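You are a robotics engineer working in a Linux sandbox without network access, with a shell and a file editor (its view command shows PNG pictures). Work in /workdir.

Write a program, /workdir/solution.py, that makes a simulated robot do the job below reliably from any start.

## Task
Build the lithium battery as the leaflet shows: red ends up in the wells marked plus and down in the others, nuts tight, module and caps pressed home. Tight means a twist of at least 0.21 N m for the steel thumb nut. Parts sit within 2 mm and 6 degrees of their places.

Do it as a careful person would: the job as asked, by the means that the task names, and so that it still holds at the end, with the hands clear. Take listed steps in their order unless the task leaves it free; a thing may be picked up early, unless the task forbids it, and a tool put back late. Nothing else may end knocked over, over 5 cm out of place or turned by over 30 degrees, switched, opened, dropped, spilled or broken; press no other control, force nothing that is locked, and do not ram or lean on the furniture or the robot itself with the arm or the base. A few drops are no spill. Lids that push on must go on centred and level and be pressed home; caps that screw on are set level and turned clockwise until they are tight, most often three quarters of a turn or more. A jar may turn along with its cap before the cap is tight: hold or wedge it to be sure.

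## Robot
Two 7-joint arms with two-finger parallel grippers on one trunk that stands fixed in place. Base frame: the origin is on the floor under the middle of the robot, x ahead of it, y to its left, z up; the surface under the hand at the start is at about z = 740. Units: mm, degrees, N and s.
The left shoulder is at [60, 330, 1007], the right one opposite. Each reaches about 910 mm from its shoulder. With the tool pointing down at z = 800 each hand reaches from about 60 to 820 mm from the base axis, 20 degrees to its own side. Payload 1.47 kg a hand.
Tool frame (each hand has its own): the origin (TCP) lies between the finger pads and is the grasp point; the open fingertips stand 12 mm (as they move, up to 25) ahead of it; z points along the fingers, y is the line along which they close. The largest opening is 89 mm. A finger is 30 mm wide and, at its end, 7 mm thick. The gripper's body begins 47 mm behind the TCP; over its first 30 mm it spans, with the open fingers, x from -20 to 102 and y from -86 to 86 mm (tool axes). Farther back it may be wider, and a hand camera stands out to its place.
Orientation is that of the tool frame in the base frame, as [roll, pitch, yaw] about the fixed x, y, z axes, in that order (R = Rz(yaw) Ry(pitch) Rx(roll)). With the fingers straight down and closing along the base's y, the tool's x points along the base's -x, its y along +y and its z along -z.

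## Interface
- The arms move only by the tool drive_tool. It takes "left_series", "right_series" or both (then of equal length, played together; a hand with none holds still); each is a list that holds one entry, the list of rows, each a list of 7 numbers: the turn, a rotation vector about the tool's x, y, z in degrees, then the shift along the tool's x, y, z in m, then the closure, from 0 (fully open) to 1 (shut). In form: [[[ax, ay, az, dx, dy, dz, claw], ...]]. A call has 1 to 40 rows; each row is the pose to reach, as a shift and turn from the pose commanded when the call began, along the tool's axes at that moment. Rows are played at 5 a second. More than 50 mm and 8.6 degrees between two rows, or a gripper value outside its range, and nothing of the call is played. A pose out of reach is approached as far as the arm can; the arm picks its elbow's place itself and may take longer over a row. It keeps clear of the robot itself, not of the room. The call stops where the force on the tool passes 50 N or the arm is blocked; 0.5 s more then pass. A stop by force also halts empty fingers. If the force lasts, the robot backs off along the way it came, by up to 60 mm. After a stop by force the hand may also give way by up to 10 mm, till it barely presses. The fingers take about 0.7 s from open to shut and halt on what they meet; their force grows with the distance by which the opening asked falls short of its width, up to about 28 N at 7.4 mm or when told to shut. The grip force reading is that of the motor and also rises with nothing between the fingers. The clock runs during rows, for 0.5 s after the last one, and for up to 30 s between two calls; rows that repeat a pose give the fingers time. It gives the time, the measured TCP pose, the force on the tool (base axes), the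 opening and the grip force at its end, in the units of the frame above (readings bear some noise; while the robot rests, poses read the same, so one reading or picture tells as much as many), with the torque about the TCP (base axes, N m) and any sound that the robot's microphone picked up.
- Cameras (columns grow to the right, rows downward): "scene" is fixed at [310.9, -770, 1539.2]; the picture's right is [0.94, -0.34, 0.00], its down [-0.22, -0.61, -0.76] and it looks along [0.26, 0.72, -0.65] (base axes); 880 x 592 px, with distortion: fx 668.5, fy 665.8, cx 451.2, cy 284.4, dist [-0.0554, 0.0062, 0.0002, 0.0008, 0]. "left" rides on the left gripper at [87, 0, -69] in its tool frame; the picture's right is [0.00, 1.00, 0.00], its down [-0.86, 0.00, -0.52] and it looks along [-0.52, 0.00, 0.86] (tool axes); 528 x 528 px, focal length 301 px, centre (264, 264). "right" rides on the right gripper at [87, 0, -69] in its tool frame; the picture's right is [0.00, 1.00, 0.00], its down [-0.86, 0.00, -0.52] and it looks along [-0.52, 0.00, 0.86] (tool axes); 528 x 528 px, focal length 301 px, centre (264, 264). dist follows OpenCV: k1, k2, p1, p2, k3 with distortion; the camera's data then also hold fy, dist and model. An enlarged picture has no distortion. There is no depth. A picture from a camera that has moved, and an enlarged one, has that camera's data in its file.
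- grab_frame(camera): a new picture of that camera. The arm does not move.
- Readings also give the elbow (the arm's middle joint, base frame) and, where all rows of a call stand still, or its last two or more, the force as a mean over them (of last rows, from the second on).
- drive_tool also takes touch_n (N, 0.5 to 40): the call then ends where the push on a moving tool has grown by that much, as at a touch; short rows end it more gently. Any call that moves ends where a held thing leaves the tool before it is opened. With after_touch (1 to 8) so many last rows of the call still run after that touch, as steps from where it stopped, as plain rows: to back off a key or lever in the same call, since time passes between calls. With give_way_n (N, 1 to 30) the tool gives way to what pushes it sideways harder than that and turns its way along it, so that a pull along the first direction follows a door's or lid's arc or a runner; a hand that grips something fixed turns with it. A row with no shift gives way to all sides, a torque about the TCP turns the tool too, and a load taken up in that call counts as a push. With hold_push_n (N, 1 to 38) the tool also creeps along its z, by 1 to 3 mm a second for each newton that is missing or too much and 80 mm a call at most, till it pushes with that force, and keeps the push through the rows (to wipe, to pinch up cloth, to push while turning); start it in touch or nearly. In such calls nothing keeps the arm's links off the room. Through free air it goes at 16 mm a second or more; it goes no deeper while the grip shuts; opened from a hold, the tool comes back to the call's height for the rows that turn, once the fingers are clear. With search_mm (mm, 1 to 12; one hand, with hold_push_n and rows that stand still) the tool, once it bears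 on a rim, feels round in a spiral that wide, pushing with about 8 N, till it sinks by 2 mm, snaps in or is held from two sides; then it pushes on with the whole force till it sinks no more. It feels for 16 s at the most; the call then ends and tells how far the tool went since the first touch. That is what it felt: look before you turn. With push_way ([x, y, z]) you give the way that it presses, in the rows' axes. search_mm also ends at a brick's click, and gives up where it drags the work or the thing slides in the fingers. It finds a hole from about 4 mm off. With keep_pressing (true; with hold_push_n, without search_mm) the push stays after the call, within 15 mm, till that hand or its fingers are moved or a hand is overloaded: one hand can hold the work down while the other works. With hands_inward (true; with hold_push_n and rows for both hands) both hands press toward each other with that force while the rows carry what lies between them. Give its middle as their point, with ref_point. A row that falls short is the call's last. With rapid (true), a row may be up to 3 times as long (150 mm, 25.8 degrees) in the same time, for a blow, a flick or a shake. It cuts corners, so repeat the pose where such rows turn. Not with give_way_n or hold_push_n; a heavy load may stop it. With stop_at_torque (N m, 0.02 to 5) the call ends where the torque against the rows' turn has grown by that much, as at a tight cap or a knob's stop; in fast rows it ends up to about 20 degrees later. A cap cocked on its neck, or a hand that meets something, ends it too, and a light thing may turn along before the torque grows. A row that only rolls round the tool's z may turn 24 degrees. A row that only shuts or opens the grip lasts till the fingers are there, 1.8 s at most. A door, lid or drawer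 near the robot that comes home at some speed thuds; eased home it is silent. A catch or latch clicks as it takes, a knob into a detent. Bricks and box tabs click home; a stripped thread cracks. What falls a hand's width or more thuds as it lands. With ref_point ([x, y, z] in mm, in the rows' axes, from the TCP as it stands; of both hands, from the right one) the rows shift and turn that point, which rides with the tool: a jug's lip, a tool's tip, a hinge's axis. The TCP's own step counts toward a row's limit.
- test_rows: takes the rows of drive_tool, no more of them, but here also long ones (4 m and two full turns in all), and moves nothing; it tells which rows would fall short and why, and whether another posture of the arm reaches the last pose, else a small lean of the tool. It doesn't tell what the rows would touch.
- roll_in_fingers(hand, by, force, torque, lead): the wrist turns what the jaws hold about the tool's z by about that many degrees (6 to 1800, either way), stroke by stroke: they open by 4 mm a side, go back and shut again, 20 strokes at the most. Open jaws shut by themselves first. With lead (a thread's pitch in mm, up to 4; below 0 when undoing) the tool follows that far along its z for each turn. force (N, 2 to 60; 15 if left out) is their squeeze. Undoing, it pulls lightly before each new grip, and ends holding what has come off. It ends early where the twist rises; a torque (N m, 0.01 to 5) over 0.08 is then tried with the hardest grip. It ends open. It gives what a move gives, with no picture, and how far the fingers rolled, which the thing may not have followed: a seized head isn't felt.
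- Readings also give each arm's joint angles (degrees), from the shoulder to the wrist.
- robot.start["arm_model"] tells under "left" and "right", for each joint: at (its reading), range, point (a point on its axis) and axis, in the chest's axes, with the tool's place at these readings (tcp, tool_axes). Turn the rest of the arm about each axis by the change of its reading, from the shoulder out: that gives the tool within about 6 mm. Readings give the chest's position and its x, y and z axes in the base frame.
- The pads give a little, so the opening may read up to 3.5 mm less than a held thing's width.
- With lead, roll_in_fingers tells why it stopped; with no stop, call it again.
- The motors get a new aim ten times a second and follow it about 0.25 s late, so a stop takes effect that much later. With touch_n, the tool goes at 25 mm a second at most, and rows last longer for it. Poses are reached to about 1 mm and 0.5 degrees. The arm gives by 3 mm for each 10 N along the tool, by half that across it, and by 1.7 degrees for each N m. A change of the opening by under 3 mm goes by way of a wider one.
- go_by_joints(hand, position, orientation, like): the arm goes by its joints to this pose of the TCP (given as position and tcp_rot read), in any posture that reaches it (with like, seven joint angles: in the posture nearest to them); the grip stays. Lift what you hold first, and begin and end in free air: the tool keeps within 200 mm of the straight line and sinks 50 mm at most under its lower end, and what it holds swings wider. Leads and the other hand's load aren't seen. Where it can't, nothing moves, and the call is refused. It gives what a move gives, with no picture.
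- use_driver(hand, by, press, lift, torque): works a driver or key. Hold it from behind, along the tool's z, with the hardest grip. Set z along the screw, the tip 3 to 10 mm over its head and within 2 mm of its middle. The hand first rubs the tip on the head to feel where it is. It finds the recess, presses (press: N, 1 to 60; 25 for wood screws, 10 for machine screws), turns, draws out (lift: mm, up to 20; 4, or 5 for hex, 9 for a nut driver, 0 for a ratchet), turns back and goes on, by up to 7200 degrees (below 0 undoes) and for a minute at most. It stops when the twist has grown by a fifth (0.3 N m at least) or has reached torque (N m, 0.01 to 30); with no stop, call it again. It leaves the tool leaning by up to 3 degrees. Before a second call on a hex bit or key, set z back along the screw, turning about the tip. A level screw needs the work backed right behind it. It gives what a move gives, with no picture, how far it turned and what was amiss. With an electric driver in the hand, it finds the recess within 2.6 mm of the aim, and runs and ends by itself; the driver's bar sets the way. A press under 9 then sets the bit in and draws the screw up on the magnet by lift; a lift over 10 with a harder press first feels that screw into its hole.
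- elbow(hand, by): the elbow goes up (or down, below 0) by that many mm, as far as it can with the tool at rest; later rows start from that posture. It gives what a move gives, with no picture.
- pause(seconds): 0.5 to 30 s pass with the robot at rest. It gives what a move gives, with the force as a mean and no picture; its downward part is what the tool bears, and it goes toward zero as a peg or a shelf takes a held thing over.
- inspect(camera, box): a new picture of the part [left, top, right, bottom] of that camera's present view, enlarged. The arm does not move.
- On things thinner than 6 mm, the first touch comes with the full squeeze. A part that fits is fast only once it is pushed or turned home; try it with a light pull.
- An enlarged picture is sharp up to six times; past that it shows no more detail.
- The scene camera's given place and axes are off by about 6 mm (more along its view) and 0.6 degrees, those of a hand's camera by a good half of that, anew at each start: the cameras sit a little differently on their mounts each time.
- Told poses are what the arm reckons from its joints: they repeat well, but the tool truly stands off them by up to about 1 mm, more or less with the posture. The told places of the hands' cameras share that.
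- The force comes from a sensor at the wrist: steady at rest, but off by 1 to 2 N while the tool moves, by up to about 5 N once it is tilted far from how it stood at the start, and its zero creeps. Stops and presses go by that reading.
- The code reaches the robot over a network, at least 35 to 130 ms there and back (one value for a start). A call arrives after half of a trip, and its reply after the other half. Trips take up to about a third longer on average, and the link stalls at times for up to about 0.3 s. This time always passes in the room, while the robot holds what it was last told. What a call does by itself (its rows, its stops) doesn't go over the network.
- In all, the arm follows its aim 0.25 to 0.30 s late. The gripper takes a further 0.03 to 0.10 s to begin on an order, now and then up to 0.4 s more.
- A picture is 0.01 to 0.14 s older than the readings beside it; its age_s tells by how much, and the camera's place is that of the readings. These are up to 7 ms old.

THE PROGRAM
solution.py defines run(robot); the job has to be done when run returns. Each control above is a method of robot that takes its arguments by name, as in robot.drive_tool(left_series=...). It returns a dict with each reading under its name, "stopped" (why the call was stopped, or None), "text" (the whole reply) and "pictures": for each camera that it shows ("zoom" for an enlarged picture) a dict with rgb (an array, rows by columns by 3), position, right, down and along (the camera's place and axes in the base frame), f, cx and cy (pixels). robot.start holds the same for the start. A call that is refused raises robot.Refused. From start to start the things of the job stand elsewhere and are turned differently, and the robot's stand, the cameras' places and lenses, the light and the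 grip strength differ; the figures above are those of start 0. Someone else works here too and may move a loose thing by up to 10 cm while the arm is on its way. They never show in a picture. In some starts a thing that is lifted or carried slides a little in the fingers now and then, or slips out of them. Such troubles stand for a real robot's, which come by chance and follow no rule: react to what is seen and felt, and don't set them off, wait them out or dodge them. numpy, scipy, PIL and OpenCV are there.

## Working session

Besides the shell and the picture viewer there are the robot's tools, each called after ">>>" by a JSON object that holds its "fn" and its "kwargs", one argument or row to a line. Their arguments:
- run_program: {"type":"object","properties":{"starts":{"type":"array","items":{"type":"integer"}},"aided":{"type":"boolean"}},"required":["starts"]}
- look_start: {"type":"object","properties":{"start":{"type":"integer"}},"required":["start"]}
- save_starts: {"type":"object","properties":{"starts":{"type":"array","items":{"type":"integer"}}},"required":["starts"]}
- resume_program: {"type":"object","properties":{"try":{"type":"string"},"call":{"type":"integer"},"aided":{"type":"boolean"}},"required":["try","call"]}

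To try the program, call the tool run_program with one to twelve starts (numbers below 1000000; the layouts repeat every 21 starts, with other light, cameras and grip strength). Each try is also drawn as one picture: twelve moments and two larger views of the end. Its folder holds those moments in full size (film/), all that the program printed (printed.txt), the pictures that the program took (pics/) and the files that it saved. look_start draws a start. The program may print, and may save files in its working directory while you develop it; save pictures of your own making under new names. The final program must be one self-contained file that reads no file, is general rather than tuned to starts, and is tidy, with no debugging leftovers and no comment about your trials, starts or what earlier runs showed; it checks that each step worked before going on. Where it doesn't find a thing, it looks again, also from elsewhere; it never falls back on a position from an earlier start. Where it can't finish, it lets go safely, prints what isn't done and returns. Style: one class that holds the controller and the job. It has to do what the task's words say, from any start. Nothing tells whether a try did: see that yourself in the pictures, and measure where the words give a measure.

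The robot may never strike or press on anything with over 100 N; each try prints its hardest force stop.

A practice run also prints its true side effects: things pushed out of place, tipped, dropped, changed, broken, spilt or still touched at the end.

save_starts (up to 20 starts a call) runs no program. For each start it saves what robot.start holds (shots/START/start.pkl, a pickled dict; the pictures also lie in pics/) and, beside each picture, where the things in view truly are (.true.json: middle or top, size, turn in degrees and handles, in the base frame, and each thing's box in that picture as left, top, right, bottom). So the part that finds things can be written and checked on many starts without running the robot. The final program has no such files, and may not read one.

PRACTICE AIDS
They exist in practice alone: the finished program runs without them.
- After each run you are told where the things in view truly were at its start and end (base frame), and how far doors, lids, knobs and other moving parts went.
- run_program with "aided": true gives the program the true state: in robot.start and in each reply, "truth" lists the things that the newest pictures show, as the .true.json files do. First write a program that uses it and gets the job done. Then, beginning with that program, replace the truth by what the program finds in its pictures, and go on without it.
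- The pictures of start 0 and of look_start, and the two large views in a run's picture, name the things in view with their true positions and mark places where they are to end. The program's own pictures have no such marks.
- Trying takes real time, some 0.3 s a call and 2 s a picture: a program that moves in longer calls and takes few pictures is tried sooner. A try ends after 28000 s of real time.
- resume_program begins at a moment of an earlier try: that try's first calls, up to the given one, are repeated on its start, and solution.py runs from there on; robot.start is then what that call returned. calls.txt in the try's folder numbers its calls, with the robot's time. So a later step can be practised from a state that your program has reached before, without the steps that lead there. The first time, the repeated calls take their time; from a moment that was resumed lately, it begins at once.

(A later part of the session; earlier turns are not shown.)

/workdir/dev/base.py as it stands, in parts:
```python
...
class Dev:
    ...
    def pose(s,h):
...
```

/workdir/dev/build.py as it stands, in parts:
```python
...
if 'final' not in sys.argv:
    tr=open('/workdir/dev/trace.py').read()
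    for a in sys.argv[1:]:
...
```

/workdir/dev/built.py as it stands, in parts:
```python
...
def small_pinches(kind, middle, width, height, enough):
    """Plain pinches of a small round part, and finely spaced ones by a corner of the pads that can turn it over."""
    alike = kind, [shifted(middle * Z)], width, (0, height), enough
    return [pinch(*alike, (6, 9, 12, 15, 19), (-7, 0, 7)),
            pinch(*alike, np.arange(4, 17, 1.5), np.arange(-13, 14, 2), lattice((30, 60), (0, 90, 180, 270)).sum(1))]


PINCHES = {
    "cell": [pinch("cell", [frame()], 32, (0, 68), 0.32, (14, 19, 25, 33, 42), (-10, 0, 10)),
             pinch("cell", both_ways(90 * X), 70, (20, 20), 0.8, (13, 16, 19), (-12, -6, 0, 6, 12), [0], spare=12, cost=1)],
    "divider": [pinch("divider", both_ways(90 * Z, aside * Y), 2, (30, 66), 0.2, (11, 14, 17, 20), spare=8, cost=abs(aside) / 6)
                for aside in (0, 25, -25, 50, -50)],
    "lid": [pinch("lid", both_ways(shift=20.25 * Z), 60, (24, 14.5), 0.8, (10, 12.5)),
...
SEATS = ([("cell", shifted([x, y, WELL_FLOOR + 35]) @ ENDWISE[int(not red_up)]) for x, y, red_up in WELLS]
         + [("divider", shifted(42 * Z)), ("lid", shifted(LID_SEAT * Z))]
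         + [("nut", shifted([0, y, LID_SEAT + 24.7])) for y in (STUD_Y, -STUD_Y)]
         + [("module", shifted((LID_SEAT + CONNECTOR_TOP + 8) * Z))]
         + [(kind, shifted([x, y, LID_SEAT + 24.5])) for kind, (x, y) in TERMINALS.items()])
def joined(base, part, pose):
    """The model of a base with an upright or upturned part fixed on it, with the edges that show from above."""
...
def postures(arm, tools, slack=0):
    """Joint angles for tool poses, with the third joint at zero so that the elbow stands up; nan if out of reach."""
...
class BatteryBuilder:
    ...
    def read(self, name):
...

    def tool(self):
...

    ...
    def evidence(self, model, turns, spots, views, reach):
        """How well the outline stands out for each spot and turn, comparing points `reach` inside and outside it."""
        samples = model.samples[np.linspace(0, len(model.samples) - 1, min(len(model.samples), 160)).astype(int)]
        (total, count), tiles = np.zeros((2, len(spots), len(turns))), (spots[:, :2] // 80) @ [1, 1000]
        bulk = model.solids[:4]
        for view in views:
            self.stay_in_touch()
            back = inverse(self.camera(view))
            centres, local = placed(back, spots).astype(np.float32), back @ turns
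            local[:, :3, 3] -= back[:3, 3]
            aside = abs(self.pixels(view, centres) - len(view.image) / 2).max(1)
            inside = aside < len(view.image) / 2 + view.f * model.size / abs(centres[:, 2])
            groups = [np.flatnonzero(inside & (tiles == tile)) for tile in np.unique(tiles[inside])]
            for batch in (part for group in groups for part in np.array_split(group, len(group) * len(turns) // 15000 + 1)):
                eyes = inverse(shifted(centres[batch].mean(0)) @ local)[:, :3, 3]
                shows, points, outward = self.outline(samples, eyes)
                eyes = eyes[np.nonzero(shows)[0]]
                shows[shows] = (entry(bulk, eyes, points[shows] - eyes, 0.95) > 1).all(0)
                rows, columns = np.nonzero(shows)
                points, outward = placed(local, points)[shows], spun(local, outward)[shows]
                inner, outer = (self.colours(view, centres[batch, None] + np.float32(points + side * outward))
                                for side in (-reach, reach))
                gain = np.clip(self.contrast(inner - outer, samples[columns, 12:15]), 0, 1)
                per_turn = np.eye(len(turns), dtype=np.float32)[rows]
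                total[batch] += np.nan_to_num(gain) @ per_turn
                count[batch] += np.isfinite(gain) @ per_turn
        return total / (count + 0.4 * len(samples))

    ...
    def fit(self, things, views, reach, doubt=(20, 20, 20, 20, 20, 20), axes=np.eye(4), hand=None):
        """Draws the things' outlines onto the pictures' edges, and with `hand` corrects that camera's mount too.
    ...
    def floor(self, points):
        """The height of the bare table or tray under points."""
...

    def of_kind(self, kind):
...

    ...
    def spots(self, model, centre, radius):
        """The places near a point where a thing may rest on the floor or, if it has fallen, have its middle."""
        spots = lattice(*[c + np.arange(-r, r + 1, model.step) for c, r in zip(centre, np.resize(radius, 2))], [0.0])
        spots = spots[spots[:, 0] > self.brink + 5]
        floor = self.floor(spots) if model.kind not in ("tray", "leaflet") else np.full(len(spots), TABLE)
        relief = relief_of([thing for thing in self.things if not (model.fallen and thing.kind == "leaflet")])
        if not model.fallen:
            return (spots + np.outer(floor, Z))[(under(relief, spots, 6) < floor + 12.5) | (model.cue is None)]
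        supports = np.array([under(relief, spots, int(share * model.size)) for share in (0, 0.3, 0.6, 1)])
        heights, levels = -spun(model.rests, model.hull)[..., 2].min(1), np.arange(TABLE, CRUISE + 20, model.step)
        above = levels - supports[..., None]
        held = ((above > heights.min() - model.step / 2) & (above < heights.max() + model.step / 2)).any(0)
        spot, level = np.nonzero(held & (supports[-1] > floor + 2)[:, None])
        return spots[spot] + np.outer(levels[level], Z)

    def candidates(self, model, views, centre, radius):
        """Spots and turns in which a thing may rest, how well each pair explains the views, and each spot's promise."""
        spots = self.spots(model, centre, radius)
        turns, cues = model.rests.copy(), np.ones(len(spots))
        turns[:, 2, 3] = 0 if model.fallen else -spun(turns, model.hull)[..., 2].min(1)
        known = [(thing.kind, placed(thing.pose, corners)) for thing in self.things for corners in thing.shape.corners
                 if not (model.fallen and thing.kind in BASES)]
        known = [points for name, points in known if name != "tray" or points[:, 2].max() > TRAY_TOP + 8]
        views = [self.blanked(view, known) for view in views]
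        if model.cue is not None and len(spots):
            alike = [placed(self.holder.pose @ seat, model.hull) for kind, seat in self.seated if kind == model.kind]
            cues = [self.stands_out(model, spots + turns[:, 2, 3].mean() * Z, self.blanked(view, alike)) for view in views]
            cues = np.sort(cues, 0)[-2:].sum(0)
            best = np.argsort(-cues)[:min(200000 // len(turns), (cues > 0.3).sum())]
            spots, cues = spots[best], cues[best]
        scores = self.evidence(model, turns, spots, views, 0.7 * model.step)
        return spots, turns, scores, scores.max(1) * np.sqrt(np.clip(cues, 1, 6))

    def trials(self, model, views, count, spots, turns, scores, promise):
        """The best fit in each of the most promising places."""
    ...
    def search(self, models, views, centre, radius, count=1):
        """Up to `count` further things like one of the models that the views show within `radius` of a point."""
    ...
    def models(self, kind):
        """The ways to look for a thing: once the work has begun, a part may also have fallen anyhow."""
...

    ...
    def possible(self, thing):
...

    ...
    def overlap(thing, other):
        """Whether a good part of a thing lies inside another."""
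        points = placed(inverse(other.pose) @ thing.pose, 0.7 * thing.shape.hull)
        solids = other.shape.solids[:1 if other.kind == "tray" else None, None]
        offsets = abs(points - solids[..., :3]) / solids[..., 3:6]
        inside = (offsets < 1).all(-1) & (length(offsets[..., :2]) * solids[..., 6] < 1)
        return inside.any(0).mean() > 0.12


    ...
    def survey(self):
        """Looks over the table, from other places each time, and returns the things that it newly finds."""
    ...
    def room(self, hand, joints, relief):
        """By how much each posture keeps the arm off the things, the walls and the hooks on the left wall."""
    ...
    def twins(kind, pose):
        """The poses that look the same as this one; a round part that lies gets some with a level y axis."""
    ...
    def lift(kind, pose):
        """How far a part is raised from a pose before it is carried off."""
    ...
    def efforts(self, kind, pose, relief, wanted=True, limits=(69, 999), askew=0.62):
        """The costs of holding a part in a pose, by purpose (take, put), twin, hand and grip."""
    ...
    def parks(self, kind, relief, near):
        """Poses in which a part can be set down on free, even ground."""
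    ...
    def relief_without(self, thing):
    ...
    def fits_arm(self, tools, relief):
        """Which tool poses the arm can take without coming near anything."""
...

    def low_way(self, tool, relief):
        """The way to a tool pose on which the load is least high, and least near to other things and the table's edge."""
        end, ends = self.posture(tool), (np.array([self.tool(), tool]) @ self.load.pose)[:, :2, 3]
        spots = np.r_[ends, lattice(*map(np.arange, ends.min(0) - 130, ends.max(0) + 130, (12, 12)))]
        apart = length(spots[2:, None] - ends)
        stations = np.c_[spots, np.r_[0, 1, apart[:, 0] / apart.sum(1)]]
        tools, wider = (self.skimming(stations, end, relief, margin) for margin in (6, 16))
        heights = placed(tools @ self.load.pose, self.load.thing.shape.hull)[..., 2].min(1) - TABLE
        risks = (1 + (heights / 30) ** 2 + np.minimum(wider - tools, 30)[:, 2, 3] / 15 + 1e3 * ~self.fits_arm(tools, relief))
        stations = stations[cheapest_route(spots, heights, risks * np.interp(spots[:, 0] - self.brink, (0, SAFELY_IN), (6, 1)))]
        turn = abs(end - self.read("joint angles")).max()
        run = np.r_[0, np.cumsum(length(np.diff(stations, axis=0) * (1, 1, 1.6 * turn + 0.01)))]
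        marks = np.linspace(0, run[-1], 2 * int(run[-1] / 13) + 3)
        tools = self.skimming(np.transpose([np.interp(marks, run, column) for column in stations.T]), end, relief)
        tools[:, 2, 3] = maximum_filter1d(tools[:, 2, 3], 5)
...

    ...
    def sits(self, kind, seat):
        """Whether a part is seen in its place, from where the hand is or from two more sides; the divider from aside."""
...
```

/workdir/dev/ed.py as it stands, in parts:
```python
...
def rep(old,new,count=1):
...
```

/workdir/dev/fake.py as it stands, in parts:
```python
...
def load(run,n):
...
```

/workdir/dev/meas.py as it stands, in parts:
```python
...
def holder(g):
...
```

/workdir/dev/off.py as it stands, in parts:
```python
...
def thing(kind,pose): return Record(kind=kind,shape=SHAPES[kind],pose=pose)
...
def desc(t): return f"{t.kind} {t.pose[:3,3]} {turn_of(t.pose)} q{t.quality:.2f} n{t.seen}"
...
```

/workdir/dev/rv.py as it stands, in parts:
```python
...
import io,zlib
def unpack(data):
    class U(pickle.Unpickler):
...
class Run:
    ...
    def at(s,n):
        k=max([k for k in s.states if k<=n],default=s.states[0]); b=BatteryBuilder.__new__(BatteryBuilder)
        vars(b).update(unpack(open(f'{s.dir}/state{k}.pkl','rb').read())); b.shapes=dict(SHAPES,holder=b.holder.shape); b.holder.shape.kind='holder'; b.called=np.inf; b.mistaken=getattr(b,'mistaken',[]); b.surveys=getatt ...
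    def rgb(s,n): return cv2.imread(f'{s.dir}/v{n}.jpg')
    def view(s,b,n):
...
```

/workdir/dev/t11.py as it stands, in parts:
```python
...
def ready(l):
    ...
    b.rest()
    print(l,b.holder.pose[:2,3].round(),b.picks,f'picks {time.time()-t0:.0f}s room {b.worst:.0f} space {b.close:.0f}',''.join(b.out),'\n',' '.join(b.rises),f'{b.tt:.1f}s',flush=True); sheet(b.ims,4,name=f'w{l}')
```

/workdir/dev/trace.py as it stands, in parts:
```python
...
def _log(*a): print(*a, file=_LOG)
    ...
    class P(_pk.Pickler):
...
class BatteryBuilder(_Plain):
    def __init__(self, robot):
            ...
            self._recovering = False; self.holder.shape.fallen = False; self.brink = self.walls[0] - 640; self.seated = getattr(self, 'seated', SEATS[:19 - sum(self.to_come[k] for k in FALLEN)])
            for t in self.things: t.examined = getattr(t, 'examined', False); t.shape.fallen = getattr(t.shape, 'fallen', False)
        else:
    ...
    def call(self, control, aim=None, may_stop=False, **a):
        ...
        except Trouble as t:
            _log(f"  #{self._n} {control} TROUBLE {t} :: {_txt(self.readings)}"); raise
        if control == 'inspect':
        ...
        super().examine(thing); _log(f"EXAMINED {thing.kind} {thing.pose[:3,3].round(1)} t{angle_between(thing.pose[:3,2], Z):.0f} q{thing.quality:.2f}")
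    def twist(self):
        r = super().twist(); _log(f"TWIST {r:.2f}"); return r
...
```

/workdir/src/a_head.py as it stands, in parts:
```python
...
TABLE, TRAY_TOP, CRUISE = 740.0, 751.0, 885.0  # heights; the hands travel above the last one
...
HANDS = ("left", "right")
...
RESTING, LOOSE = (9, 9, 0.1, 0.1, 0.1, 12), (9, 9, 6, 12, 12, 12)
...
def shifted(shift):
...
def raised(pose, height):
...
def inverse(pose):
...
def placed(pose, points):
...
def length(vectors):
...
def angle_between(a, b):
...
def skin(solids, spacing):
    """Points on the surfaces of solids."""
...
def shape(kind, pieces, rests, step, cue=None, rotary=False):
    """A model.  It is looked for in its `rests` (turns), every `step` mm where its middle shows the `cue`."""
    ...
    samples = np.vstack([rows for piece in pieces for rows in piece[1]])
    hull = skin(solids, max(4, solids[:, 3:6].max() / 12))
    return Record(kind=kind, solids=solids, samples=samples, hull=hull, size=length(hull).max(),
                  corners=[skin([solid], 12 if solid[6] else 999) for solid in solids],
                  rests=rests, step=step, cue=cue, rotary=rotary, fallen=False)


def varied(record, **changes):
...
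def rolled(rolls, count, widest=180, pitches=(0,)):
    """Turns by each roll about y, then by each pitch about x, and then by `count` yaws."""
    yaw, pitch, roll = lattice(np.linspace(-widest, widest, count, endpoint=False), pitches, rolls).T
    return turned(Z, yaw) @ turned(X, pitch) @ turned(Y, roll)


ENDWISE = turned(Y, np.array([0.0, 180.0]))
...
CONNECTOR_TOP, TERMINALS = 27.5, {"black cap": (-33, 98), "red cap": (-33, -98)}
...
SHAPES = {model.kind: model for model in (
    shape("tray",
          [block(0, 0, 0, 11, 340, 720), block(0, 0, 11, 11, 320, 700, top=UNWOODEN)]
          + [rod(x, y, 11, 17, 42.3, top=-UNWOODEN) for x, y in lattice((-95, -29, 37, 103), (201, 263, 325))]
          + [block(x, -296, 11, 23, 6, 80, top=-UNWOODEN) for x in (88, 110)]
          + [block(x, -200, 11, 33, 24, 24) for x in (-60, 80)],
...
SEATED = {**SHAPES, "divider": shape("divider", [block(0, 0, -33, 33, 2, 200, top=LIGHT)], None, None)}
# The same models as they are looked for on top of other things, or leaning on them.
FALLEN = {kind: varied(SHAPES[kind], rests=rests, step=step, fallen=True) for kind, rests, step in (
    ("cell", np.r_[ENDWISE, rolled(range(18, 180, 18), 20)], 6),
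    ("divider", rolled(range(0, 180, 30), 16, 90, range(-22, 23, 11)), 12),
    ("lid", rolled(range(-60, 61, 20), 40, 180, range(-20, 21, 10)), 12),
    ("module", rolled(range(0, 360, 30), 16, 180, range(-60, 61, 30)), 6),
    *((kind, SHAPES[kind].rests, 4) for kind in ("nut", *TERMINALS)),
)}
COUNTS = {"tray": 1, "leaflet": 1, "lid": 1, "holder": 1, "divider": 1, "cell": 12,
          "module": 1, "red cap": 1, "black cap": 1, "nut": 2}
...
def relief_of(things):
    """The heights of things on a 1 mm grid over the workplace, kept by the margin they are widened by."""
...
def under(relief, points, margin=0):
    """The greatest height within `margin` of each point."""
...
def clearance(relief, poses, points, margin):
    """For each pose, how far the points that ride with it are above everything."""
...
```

```bash
cd /workdir/dev; cat > y7.py <<'E'
from t11 import *
b=ready(11); t=b.of_kind('red cap')[0]; t.examined=True; kind='red cap'
lid=dict(SEATS)["lid"]; built=Record(pose=b.holder.pose,shape=joined(SHAPES["holder"],SHAPES["lid"],lid))
relief=relief_of([built,*b.of_kind("tray"),*b.of_kind("leaflet")]); e=b.efforts(kind,t.pose,relief)[0]; print('later',e.min(),np.isfinite(e).sum())
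e=b.efforts(kind,t.pose,b.relief_without(t))[0]; print('now',e.min(),np.isfinite(e).sum())
b.things=[u for u in b.things if u.kind in('holder','tray','leaflet','red cap')]; b.holder.shape=built.shape
T0=time.time()
rel=b.relief_without(t); P=b.parks(kind,rel,t.pose[:3,3]); print(len(P))
e=b.efforts(kind,t.pose,rel)[0].min(0); print(np.isfinite(e).sum(1))
for p in P[:24]:
    tb=b.efforts(kind,p,rel,np.isfinite(e),askew=.2).min(1); print(p[:3,3].round(),p[:3,2].round(1),np.isfinite(tb).sum(-1).tolist())
print(time.time()-T0)
E
timeout 200 python3 y7.py
```

```text
later inf 0
now inf 0
200
[0 0]
[ 696. -491.  750.] [0. 0. 1.] [[0, 0], [0, 0]]
[ 696. -491.  750.] [ 0.  0. -1.] [[0, 0], [0, 0]]
[ 696. -491.  750.] [-1. -0.  0.] [[0, 0], [0, 0]]
[ 696. -491.  750.] [-0.7 -0.7  0. ] [[0, 0], [0, 0]]
[ 696. -491.  750.] [ 0. -1.  0.] [[0, 0], [0, 0]]
[ 696. -491.  750.] [ 0.7 -0.7  0. ] [[0, 0], [0, 0]]
[ 696. -491.  750.] [1. 0. 0.] [[0, 0], [0, 0]]
[ 696. -491.  750.] [0.7 0.7 0. ] [[0, 0], [0, 0]]
[ 696. -491.  750.] [0. 1. 0.] [[0, 0], [0, 0]]
[ 696. -491.  750.] [-0.7  0.7  0. ] [[0, 0], [0, 0]]
[ 606. -491.  750.] [0. 0. 1.] [[0, 0], [0, 0]]
[ 606. -491.  750.] [ 0.  0. -1.] [[0, 0], [0, 0]]
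[ 606. -491.  750.] [-1. -0.  0.] [[0, 0], [0, 0]]
[ 606. -491.  750.] [-0.7 -0.7  0. ] [[0, 0], [0, 0]]
[ 606. -491.  750.] [ 0. -1.  0.] [[0, 0], [0, 0]]
[ 606. -491.  750.] [ 0.7 -0.7  0. ] [[0, 0], [0, 0]]
[ 606. -491.  750.] [1. 0. 0.] [[0, 0], [0, 0]]
[ 606. -491.  750.] [0.7 0.7 0. ] [[0, 0], [0, 0]]
[ 606. -491.  750.] [0. 1. 0.] [[0, 0], [0, 0]]
[ 606. -491.  750.] [-0.7  0.7  0. ] [[0, 0], [0, 0]]
[ 486. -431.  750.] [0. 0. 1.] [[0, 0], [0, 0]]
[ 486. -431.  750.] [ 0.  0. -1.] [[0, 0], [0, 0]]
[ 486. -431.  750.] [-1. -0.  0.] [[0, 0], [0, 0]]
[ 486. -431.  750.] [-0.7 -0.7  0. ] [[0, 0], [0, 0]]
0.30062127113342285
```

```bash
cd /workdir/dev; cat > why.py <<'E'
from t11 import *
def why(b,t,rel=None):
  rel=rel or b.relief_without(t); kind,pose=t.kind,t.pose
  for w in PINCHES[kind]:
    for hand in HANDS:
      arm=b.arms[hand]; T=(b.twins(kind,pose)[:,None]@w.grips).reshape(-1,4,4); P=w.points
      T=T[(T[:,2,2]<-.35)&(abs(T[:,2,1])<.62)]; s=f'  {w.width} {hand} {len(T)}'
      for n,f in (('ik',lambda T:np.isfinite(postures(arm,T))[:,0]),('ikup',lambda T:np.isfinite(postures(arm,raised(T,b.lift(kind,pose))))[:,0]),('tips',lambda T:clearance(rel,T,P.tips,2)>1.5),('fing',lambda T:clearance(rel,T,P.fingers,2)>1.5),('links',lambda T:clearance(rel,T,P.front,5)>3),('body',lambda T:clearance(rel,T,P.back,10)>5),('room',lambda T:b.room(hand,postures(arm,T),rel)>0)):
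        if len(T): T=T[f(T)]; s+=f' {n} {len(T)}'+(f'({angle_between(T[:,:3,2],-Z).min():.0f}-{angle_between(T[:,:3,2],-Z).max():.0f})' if len(T) else '')
      print(s)
if __name__=='__main__':
  b=ready(11); t=b.of_kind('red cap')[0]; why(b,t); print(b.of_kind('tray')[0].pose[:3]); print(t.pose[:3])
  rel=b.relief_without(t); print([(int(x),round(float(under(rel,np.array([x,-173.]))))) for x in range(670,850,8)])
E
timeout 200 python3 why.py; grep -h "red cap" ../runs/02[35]_start{11,137}/trace.txt 2>/dev/null | grep "PLAN\|search\|EXAM" | head
```

```text
  19.7 left 2730 ik 419(22-69) ikup 401(22-69) tips 4(46-54) fing 0
  19.7 right 2730 ik 522(1-53) ikup 426(1-53) tips 4(1-16) fing 0
  19.7 left 5040 ik 887(31-65) ikup 868(34-65) tips 65(34-62) fing 0
  19.7 right 5040 ik 252(42-42) ikup 252(42-42) tips 0
[[  1.    -0.     0.   509.74]
 [  0.     1.    -0.   -41.12]
 [ -0.     0.     1.   740.  ]]
[[   0.02    0.14   -0.99  693.29]
 [   0.     -0.99   -0.14 -172.89]
 [  -1.     -0.     -0.02  750.14]]
[(670, 753), (678, 753), (686, 740), (694, 740), (702, 740), (710, 740), (718, 740), (726, 740), (734, 740), (742, 740), (750, 740), (758, 740), (766, 740), (774, 740), (782, 748), (790, 767), (798, 776), (806, 798), (814, 811), (822, 826), (830, 842), (838, 859), (846, 859)]
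    search red cap v[34, 35, 36] 2.2s: [ 693.8 -173.1  749.7] [ 124.4    6.  -124.4] q0.89 n130
    search red cap v[197, 200] 0.3s: [ 694.6 -173.1  749.7] [-2.8 90.   2.8] q0.93 n49
EXAMINED red cap [ 694.6 -173.1  749.7] t90 q0.93
PLAN red cap right final=False cost18.6 [ 695. -173.  750.]->[ 681. -488.  750.] lean 8/8 w19.7 grip[-7.  -0.  20.1] 32.5s
    search red cap v[223, 226] 0.3s: [ 682.6 -487.6  749.7] [-68.4  69.9  68.4] q0.87 n57
EXAMINED red cap [ 682.6 -487.6  749.7] t90 q0.87
PLAN red cap right final=False cost11.6 [ 683. -488.  750.]->[ 531. -353.  761.] lean 60/30 w19.7 grip[-6.8 -0.  24.2] 7.4s
    search red cap v[246, 249] 0.3s: [ 530.8 -353.3  761. ] [ -0.    0.  -19.6] q1.00 n40
EXAMINED red cap [ 530.8 -353.3  761. ] t0 q1.00
PLAN red cap right final=True cost0.3 [ 531. -353.  761.]->[ 392. -137.  775.] lean 0/0 w19.7 grip[ 0. -0. 19.] 1.4s
```

```bash
cd /workdir/dev; cat > e36.py <<'E'
from ed import *
rep("(6, 9, 12, 15, 19), (-7, 0, 7))","(6, 9, 12, 15, 19), (-11, -7, 0, 7, 11))")
rep("""self.load.thing.shape.hull)[..., 2].min(1) - TABLE
        risks = (1 + (heights / 30) ** 2 + np.minimum(wider - tools, 30)[:, 2, 3] / 15 + 1e3 * ~self.fits_arm(tools, relief))
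""","""self.load.thing.shape.hull)[..., 2].min(1)
        risks = (1 + ((heights - self.floor(stations)) / 30) ** 2 + 0.5 * (self.floor(stations) == TABLE)
                 + np.minimum(wider - tools, 30)[:, 2, 3] / 15 + 1e3 * ~self.fits_arm(tools, relief))
""")
E
python3 e36.py; cat y2.py; cat > y8.py <<'E'
"""replay recorded views through the real survey / sits code"""
from rv import *
import resource
class P(BatteryBuilder):
    def look(s,*a): return s.r.view(s,s.queue.pop(0))
    def aim(s,*a): pass
    def use(s,h): pass
    def open_to(s,g): pass
def at(run,n):
    r=Run(run); b=r.at(n); b.__class__=P; b.r=r; b.queue=[k for k in sorted(r.views) if k>n]; return b
if __name__=='__main__':
  for run in sys.argv[1:]:
    tr=open(Run(run).dir+'/trace.txt').read(); import re
    n=int(re.search(r'== recover call (\d+)',tr[tr.rindex('== bring lid'):]).group(1))
    b=at(run,n); b.queue=[k for k in sorted(b.r.views) if k<=n][-2:]; print(run,n,'sits',b.sits('lid',dict(SEATS)['lid']),b.holder.quality)
    b=at(run,n); t0=time.time(); new=b.survey(); print([desc(t) for t in new],desc(b.holder),f'{time.time()-t0:.0f}s',resource.getrusage(0).ru_maxrss//1024,flush=True)
E
timeout 400 python3 y8.py 026_151 026_152 026_160 & timeout 400 python3 why.py | head -4; wait
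```

```text
"""redo the search of a survey: RUN:call[:kind] (call = recover's call number or first view-1)"""
from rv import *
import resource
def survey_views(r,n):
    ns=sorted(k for k in r.views if k>n)
    for i in range(len(ns)-19):
        g=ns[i:i+20]
        if all(g[5*j+4]-g[5*j]==4 for j in range(4)): return g
def redo(arg,verbose=True):
    name,n,*kind=arg.split(':'); n=int(n); r=Run(name); b=r.at(n); b.surveys=max(b.surveys,2); ns=survey_views(r,n)
    views=[r.view(b,k) for k in ns]
    for t in list(b.things):
        if t is not b.holder and b.follow(t,views) is False: b.forget(t)
    b.find_holder(views); middle=b.of_kind('tray')[0].pose[:3,3]+20*X; out=[]
    for k,c in b.to_come.items():
        if len(b.of_kind(k))<c:
            for model in b.models(k):
                t0=time.process_time(); cand=b.candidates(model,views,middle[:2],(270,560)); t1=time.process_time()
                tr=b.trials(model,views,c-len(b.of_kind(k)),*cand)
                print(arg,ns[0],k,'fallen' if model.fallen else 'rest',len(cand[0]),f'{t1-t0:.0f}+{time.process_time()-t1:.0f}s',resource.getrusage(0).ru_maxrss//1024,'MB')
                for t in sorted(tr,key=lambda t:-t.merit)[:3]: print('    ',t.pose[:3,3].round(),f't{angle_between(t.pose[:3,2],Z):.0f} q{t.quality:.2f} n{t.seen} m{t.merit:.0f}')
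                out+=tr
    return r,b,views,out
if __name__=='__main__':
    for a in sys.argv[1:]: redo(a)
  19.7 left 4550 ik 696(22-69) ikup 673(22-69) tips 40(39-69) fing 0
  19.7 right 4550 ik 870(1-53) ikup 716(1-53) tips 12(1-24) fing 8(1-24) links 7(1-24) body 7(1-24) room 7(1-24)
  19.7 left 5040 ik 887(31-65) ikup 868(34-65) tips 65(34-62) fing 0
  19.7 right 5040 ik 252(42-42) ikup 252(42-42) tips 0
026_151 490 sits True 0.8461538461538461Traceback (most recent call last):
  File "/workdir/dev/y8.py", line 16, in <module>
    b=at(run,n); t0=time.time(); new=b.survey(); print([desc(t) for t in new],desc(b.holder),f'{time.time()-t0:.0f}s',resource.getrusage(0).ru_maxrss//1024,flush=True)
                                     ~~~~~~~~^^
  File "/workdir/dev/built.py", line 1074, in survey
    self.find_holder(views)
    ~~~~~~~~~~~~~~~~^^^^^^^
  File "/workdir/dev/built.py", line 1100, in find_holder
    raise Trouble("the holder is not where it was")
built.Trouble: the holder is not where it was
```

```bash
cd /workdir/dev; cat > y9.py <<'E'
from y8 import *
b=at('026_151',490); views=[b.look() for _ in range(20)]; b.surveys=2; middle=b.of_kind('tray')[0].pose[:3,3]+20*X
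print([t.kind for t in b.things], b.to_come)
t=Record(kind='lid',shape=SHAPES['lid'],pose=b.holder.pose@shifted(71*Z)); b.fit([t],views,4,LOOSE); print(desc(t),b.possible(t),[o.kind for o in b.things if b.overlap(t,o)])
for model in b.models('lid'):
    t0=time.process_time(); spots,turns,scores,prom=b.candidates(model,views,middle[:2],(270,500)); t1=time.process_time()
    d=length(spots-t.pose[:3,3]); print(len(spots),len(turns),t1-t0,'nearest',d.min(),scores[d.argmin()].max(),scores.max(),spots[prom.argmax()],resource.getrusage(0).ru_maxrss//1024)
    allspots=b.spots(model,middle[:2],(270,500)); print(len(allspots),length(allspots-t.pose[:3,3]).min())
    for u in b.trials(model,views,1,spots,turns,scores,prom): print('  ',desc(u))
E
timeout 400 python3 y9.py
```

```text
['tray', 'leaflet', 'module', 'red cap', 'black cap', 'nut', 'nut', 'holder'] {'tray': 1, 'leaflet': 1, 'holder': 1, 'lid': 1, 'divider': 0, 'cell': 0, 'module': 1, 'red cap': 1, 'black cap': 1, 'nut': 2}
lid [636.15 -37.99 821.93] [-0.15 -0.23 -0.21] q0.83 n2651 False ['holder']
3333 60 35.654676722 nearest 104.57727844502332 0.0627519619333875 0.2487780979142853 [399.4   93.94 751.  ] 287
6751 92.50708630508134
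142 1400 192.71434443500002 nearest 79.02023565954954 0.26252924123771576 0.3395264342773792 [ 371.4  -118.06  776.  ] 1706
40177 4.498349326858644
```

```bash
cd /workdir/dev; cat > e37.py <<'E'
from ed import *
rep("per_turn = np.eye(len(turns), dtype=np.float32)[rows]","per_turn = csr_matrix(np.eye(len(turns), dtype=np.float32))[rows]")
rep("count[batch] += np.isfinite(gain) @ per_turn","count[batch] += np.float32(np.isfinite(gain)) @ per_turn")
rep('''    hull = skin(solids, max(4, solids[:, 3:6].max() / 12))
    return Record(kind=kind, solids=solids, samples=samples, hull=hull, size=length(hull).max(),
''','''    hull, core = (skin(solids * np.r_[1, 1, 1, [share] * 3, 1], max(4, solids[:, 3:6].max() / 12)) for share in (1, 0.7))
    return Record(kind=kind, solids=solids, samples=samples, hull=hull, core=core, size=length(hull).max(),
''')
rep("placed(inverse(other.pose) @ thing.pose, 0.7 * thing.shape.hull)","placed(inverse(other.pose) @ thing.pose, thing.shape.core)")
rep('''FALLEN = {kind: varied(SHAPES[kind], rests=rests, step=step, fallen=True) for kind, rests, step in (
    ("cell", np.r_[ENDWISE, rolled(range(18, 180, 18), 20)], 6),
    ("divider", rolled(range(0, 180, 30), 16, 90, range(-22, 23, 11)), 12),
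    ("lid", rolled(range(-60, 61, 20), 40, 180, range(-20, 21, 10)), 12),
    ("module", rolled(range(0, 360, 30), 16, 180, range(-60, 61, 30)), 6),
    *((kind, SHAPES[kind].rests, 4) for kind in ("nut", *TERMINALS)),
)}
''','''FALLEN = {kind: varied(SHAPES[kind], fallen=True, **changes) for kind, changes in {
    "cell": dict(rests=np.r_[ENDWISE, rolled(range(18, 180, 18), 20)]),
    "divider": dict(rests=rolled(range(-30, 31, 15), 3, 6, range(-16, 17, 8)), step=8, cue=None, haunt=(16, 60)),
    "lid": dict(rests=rolled(range(-60, 61, 15), 5, 12), step=10, cue=None, haunt=(120, 30)),
    "module": dict(rests=rolled(range(0, 360, 30), 16, 180, range(-60, 61, 30)), step=6),
    **dict.fromkeys(("nut", *TERMINALS), {}),
}.items()}
''')
rep("# The same models as they are looked for on top of other things, or leaning on them.",
    "# The same models as they are looked for on or against other things; the large ones only in a `haunt` at the holder.")
rep("rotary=rotary, fallen=False)","rotary=rotary, fallen=False, haunt=None)")
rep('''        spots = spots[spots[:, 0] > self.brink + 5]
''','''        spots = spots[spots[:, 0] > self.brink + 5]
        if model.haunt:
            spots = spots[(abs(placed(inverse(self.holder.pose), spots))[:, :2] < model.haunt).all(1)]
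''')
rep('''        turns, cues = model.rests.copy(), np.ones(len(spots))
''','''        turns, cues = (self.holder.pose if model.haunt else np.eye(4)) @ model.rests, np.ones(len(spots))
        turns[:, :2, 3] = 0
''')
rep('''np.linspace(-widest, widest, count, endpoint=False), pitches''','''((np.arange(count) + count % 2 / 2) / count * 2 - 1) * widest, pitches''')
E
python3 e37.py; sed -i 's/^def unpack(data):/def unpack(data):/' rv.py; python3 - <<'E'
s=open('/workdir/dev/rv.py').read()
s=s.replace("b.holder.shape.fallen=False;","b.holder.shape.fallen=False; b.to_come={k:b.to_come[k] for k in COUNTS}; [vars(t.shape).update(haunt=getattr(t.shape,'haunt',None),core=getattr(t.shape,'core',t.shape.hull*.7)) for t in b.things];")
open('/workdir/dev/rv.py','w').write(s)
s=open('/workdir/dev/trace.py').read()
s=s.replace("            for t in self.things: t.examined","            self.to_come = {k: self.to_come[k] for k in COUNTS}; [vars(t.shape).update(haunt=getattr(t.shape,'haunt',None),core=getattr(t.shape,'core',t.shape.hull*.7)) for t in self.things]\n            for t in self.things: t.examined")
s=s.replace("    def twist(self):","""    def low_way(self, tool, relief):
        t0 = _tm.process_time(); w = super().low_way(tool, relief); h = placed(w @ self.load.pose, self.load.thing.shape.hull)[..., 2].min(1) - 751
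        if len(w) > 4: _log(f"    WAY n{len(w)} top{h.max():.0f} mean{h.mean():.0f} {'' if self.fits_arm(w, relief).all() else 'HIGH'} {_tm.process_time() - t0:.1f}s")
        return w
    def carry_to(self, tool, above):
        super().carry_to(tool, above); J = self.read('joint angles')
        if abs(J[2]) > 6: _log('    JOINTS', J)
    def twist(self):""")
s=s.replace('''_log(f"  #{self._n} {control} TROUBLE {t} ::''','''_log(f"  #{self._n} {control} TROUBLE {t} at {self.tool()[:3,3].round()} ::''')
open('/workdir/dev/trace.py','w').write(s)
E
timeout 280 python3 y9.py & timeout 280 python3 y8.py 026_152 026_160; wait
```

```text
['tray', 'leaflet', 'module', 'red cap', 'black cap', 'nut', 'nut', 'holder'] {'tray': 1, 'leaflet': 1, 'lid': 1, 'holder': 1, 'divider': 0, 'cell': 0, 'module': 1, 'red cap': 1, 'black cap': 1, 'nut': 2}
lid [636.15 -37.99 821.93] [-0.15 -0.23 -0.21] q0.83 n2651 True []
3333 60 30.592134210999998 nearest 104.57727844502332 0.0627519619333875 0.24877810632905867 [399.4   93.94 751.  ] 286
6751 92.50708630508134
1704 45 8.97212733 nearest 9.362097798357041 0.49196678329441956 0.5393719145142849 [641.4  -38.06 830.  ] 370
1704 9.362097798357041
   lid [636.14 -38.   821.9 ] [-0.16 -0.17 -0.21] q0.83 n2649
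026_152 484 sits True 0.8333333333333334Traceback (most recent call last):
  File "/workdir/dev/y8.py", line 16, in <module>
    b=at(run,n); t0=time.time(); new=b.survey(); print([desc(t) for t in new],desc(b.holder),f'{time.time()-t0:.0f}s',resource.getrusage(0).ru_maxrss//1024,flush=True)
                                     ~~~~~~~~^^
  File "/workdir/dev/built.py", line 1077, in survey
    self.find_holder(views)
    ~~~~~~~~~~~~~~~~^^^^^^^
  File "/workdir/dev/built.py", line 1103, in find_holder
    raise Trouble("the holder is not where it was")
built.Trouble: the holder is not where it was
```

```bash
cd /workdir/dev; sed -i "s/b=at('026_151',490)/b=at(sys.argv[1],int(sys.argv[2]))/; s/for model in b.models('lid'):/for model in b.models('lid')[1:]:/" y9.py; timeout 280 python3 y9.py 026_152 484; grep -A12 "== recover call 484" ../runs/026_start152/trace.txt | cut -c1-150
```

```text
['tray', 'leaflet', 'module', 'red cap', 'black cap', 'nut', 'nut', 'holder'] {'tray': 1, 'leaflet': 1, 'lid': 1, 'holder': 1, 'divider': 0, 'cell': 0, 'module': 1, 'red cap': 1, 'black cap': 1, 'nut': 2}
lid [584.44 -36.41 817.84] [0.64 0.59 0.47] q0.69 n2620 False ['holder']
1702 45 11.239599439 nearest 8.732372192275513 0.5729411129881008 0.5729411129881008 [580.61 -36.08 810.  ] 355
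1702 8.732372192275513
== recover call 484 t639 done 25 MB281
  #485 t644 r drive1 [584.7 -38.7 903.4] g88.8 F[-0.4 -0.8  0.2] Mz-0.01   
  #486 t645 r go_by [ 633.1 -245.1 1161.9] g88.8 F[ 0.1 -0.8 -1. ] Mz0.01   
  #493 t650 r go_by [ 529.1 -275.  1177.8] g88.8 F[ 0.4 -0.2 -0.2] Mz-0.02   
  #500 t654 r go_by [ 499.8 -346.8 1239.4] g88.8 F[ 0.  -0.6 -0.5] Mz-0.01   
  #501 t655 l drive1 [ 500.   346.6 1240. ] g88.3 F[0.7 0.4 1.2] Mz-0.01   
  #502 t657 l go_by [ 630.3  159.2 1160.6] g88.3 F[1.1 0.2 0.5] Mz-0.02   
  #509 t661 l go_by [ 523.2  176.3 1177.4] g88.3 F[0.7 0.1 1.3] Mz-0.02   
    follow module True q0.69 n448 d[ 3.4 -2.4 -0. ] r[0.  0.  0.2] at [ 719.2 -123.6  755.7] v[488, 489, 490]
    follow holder False q0.18 n3461 d[0. 0. 0.] r[0. 0. 0.] at [585.1 -38.8 751. ] v[488, 489, 490]
    search holder v[488, 489, 490] 15.0s: 
    follow holder False q0.19 n1070 d[0. 0. 0.] r[0. 0. 0.] at [585.1 -38.8 751. ] v[518, 519]
    search holder v[518, 519] 3.2s: 
```

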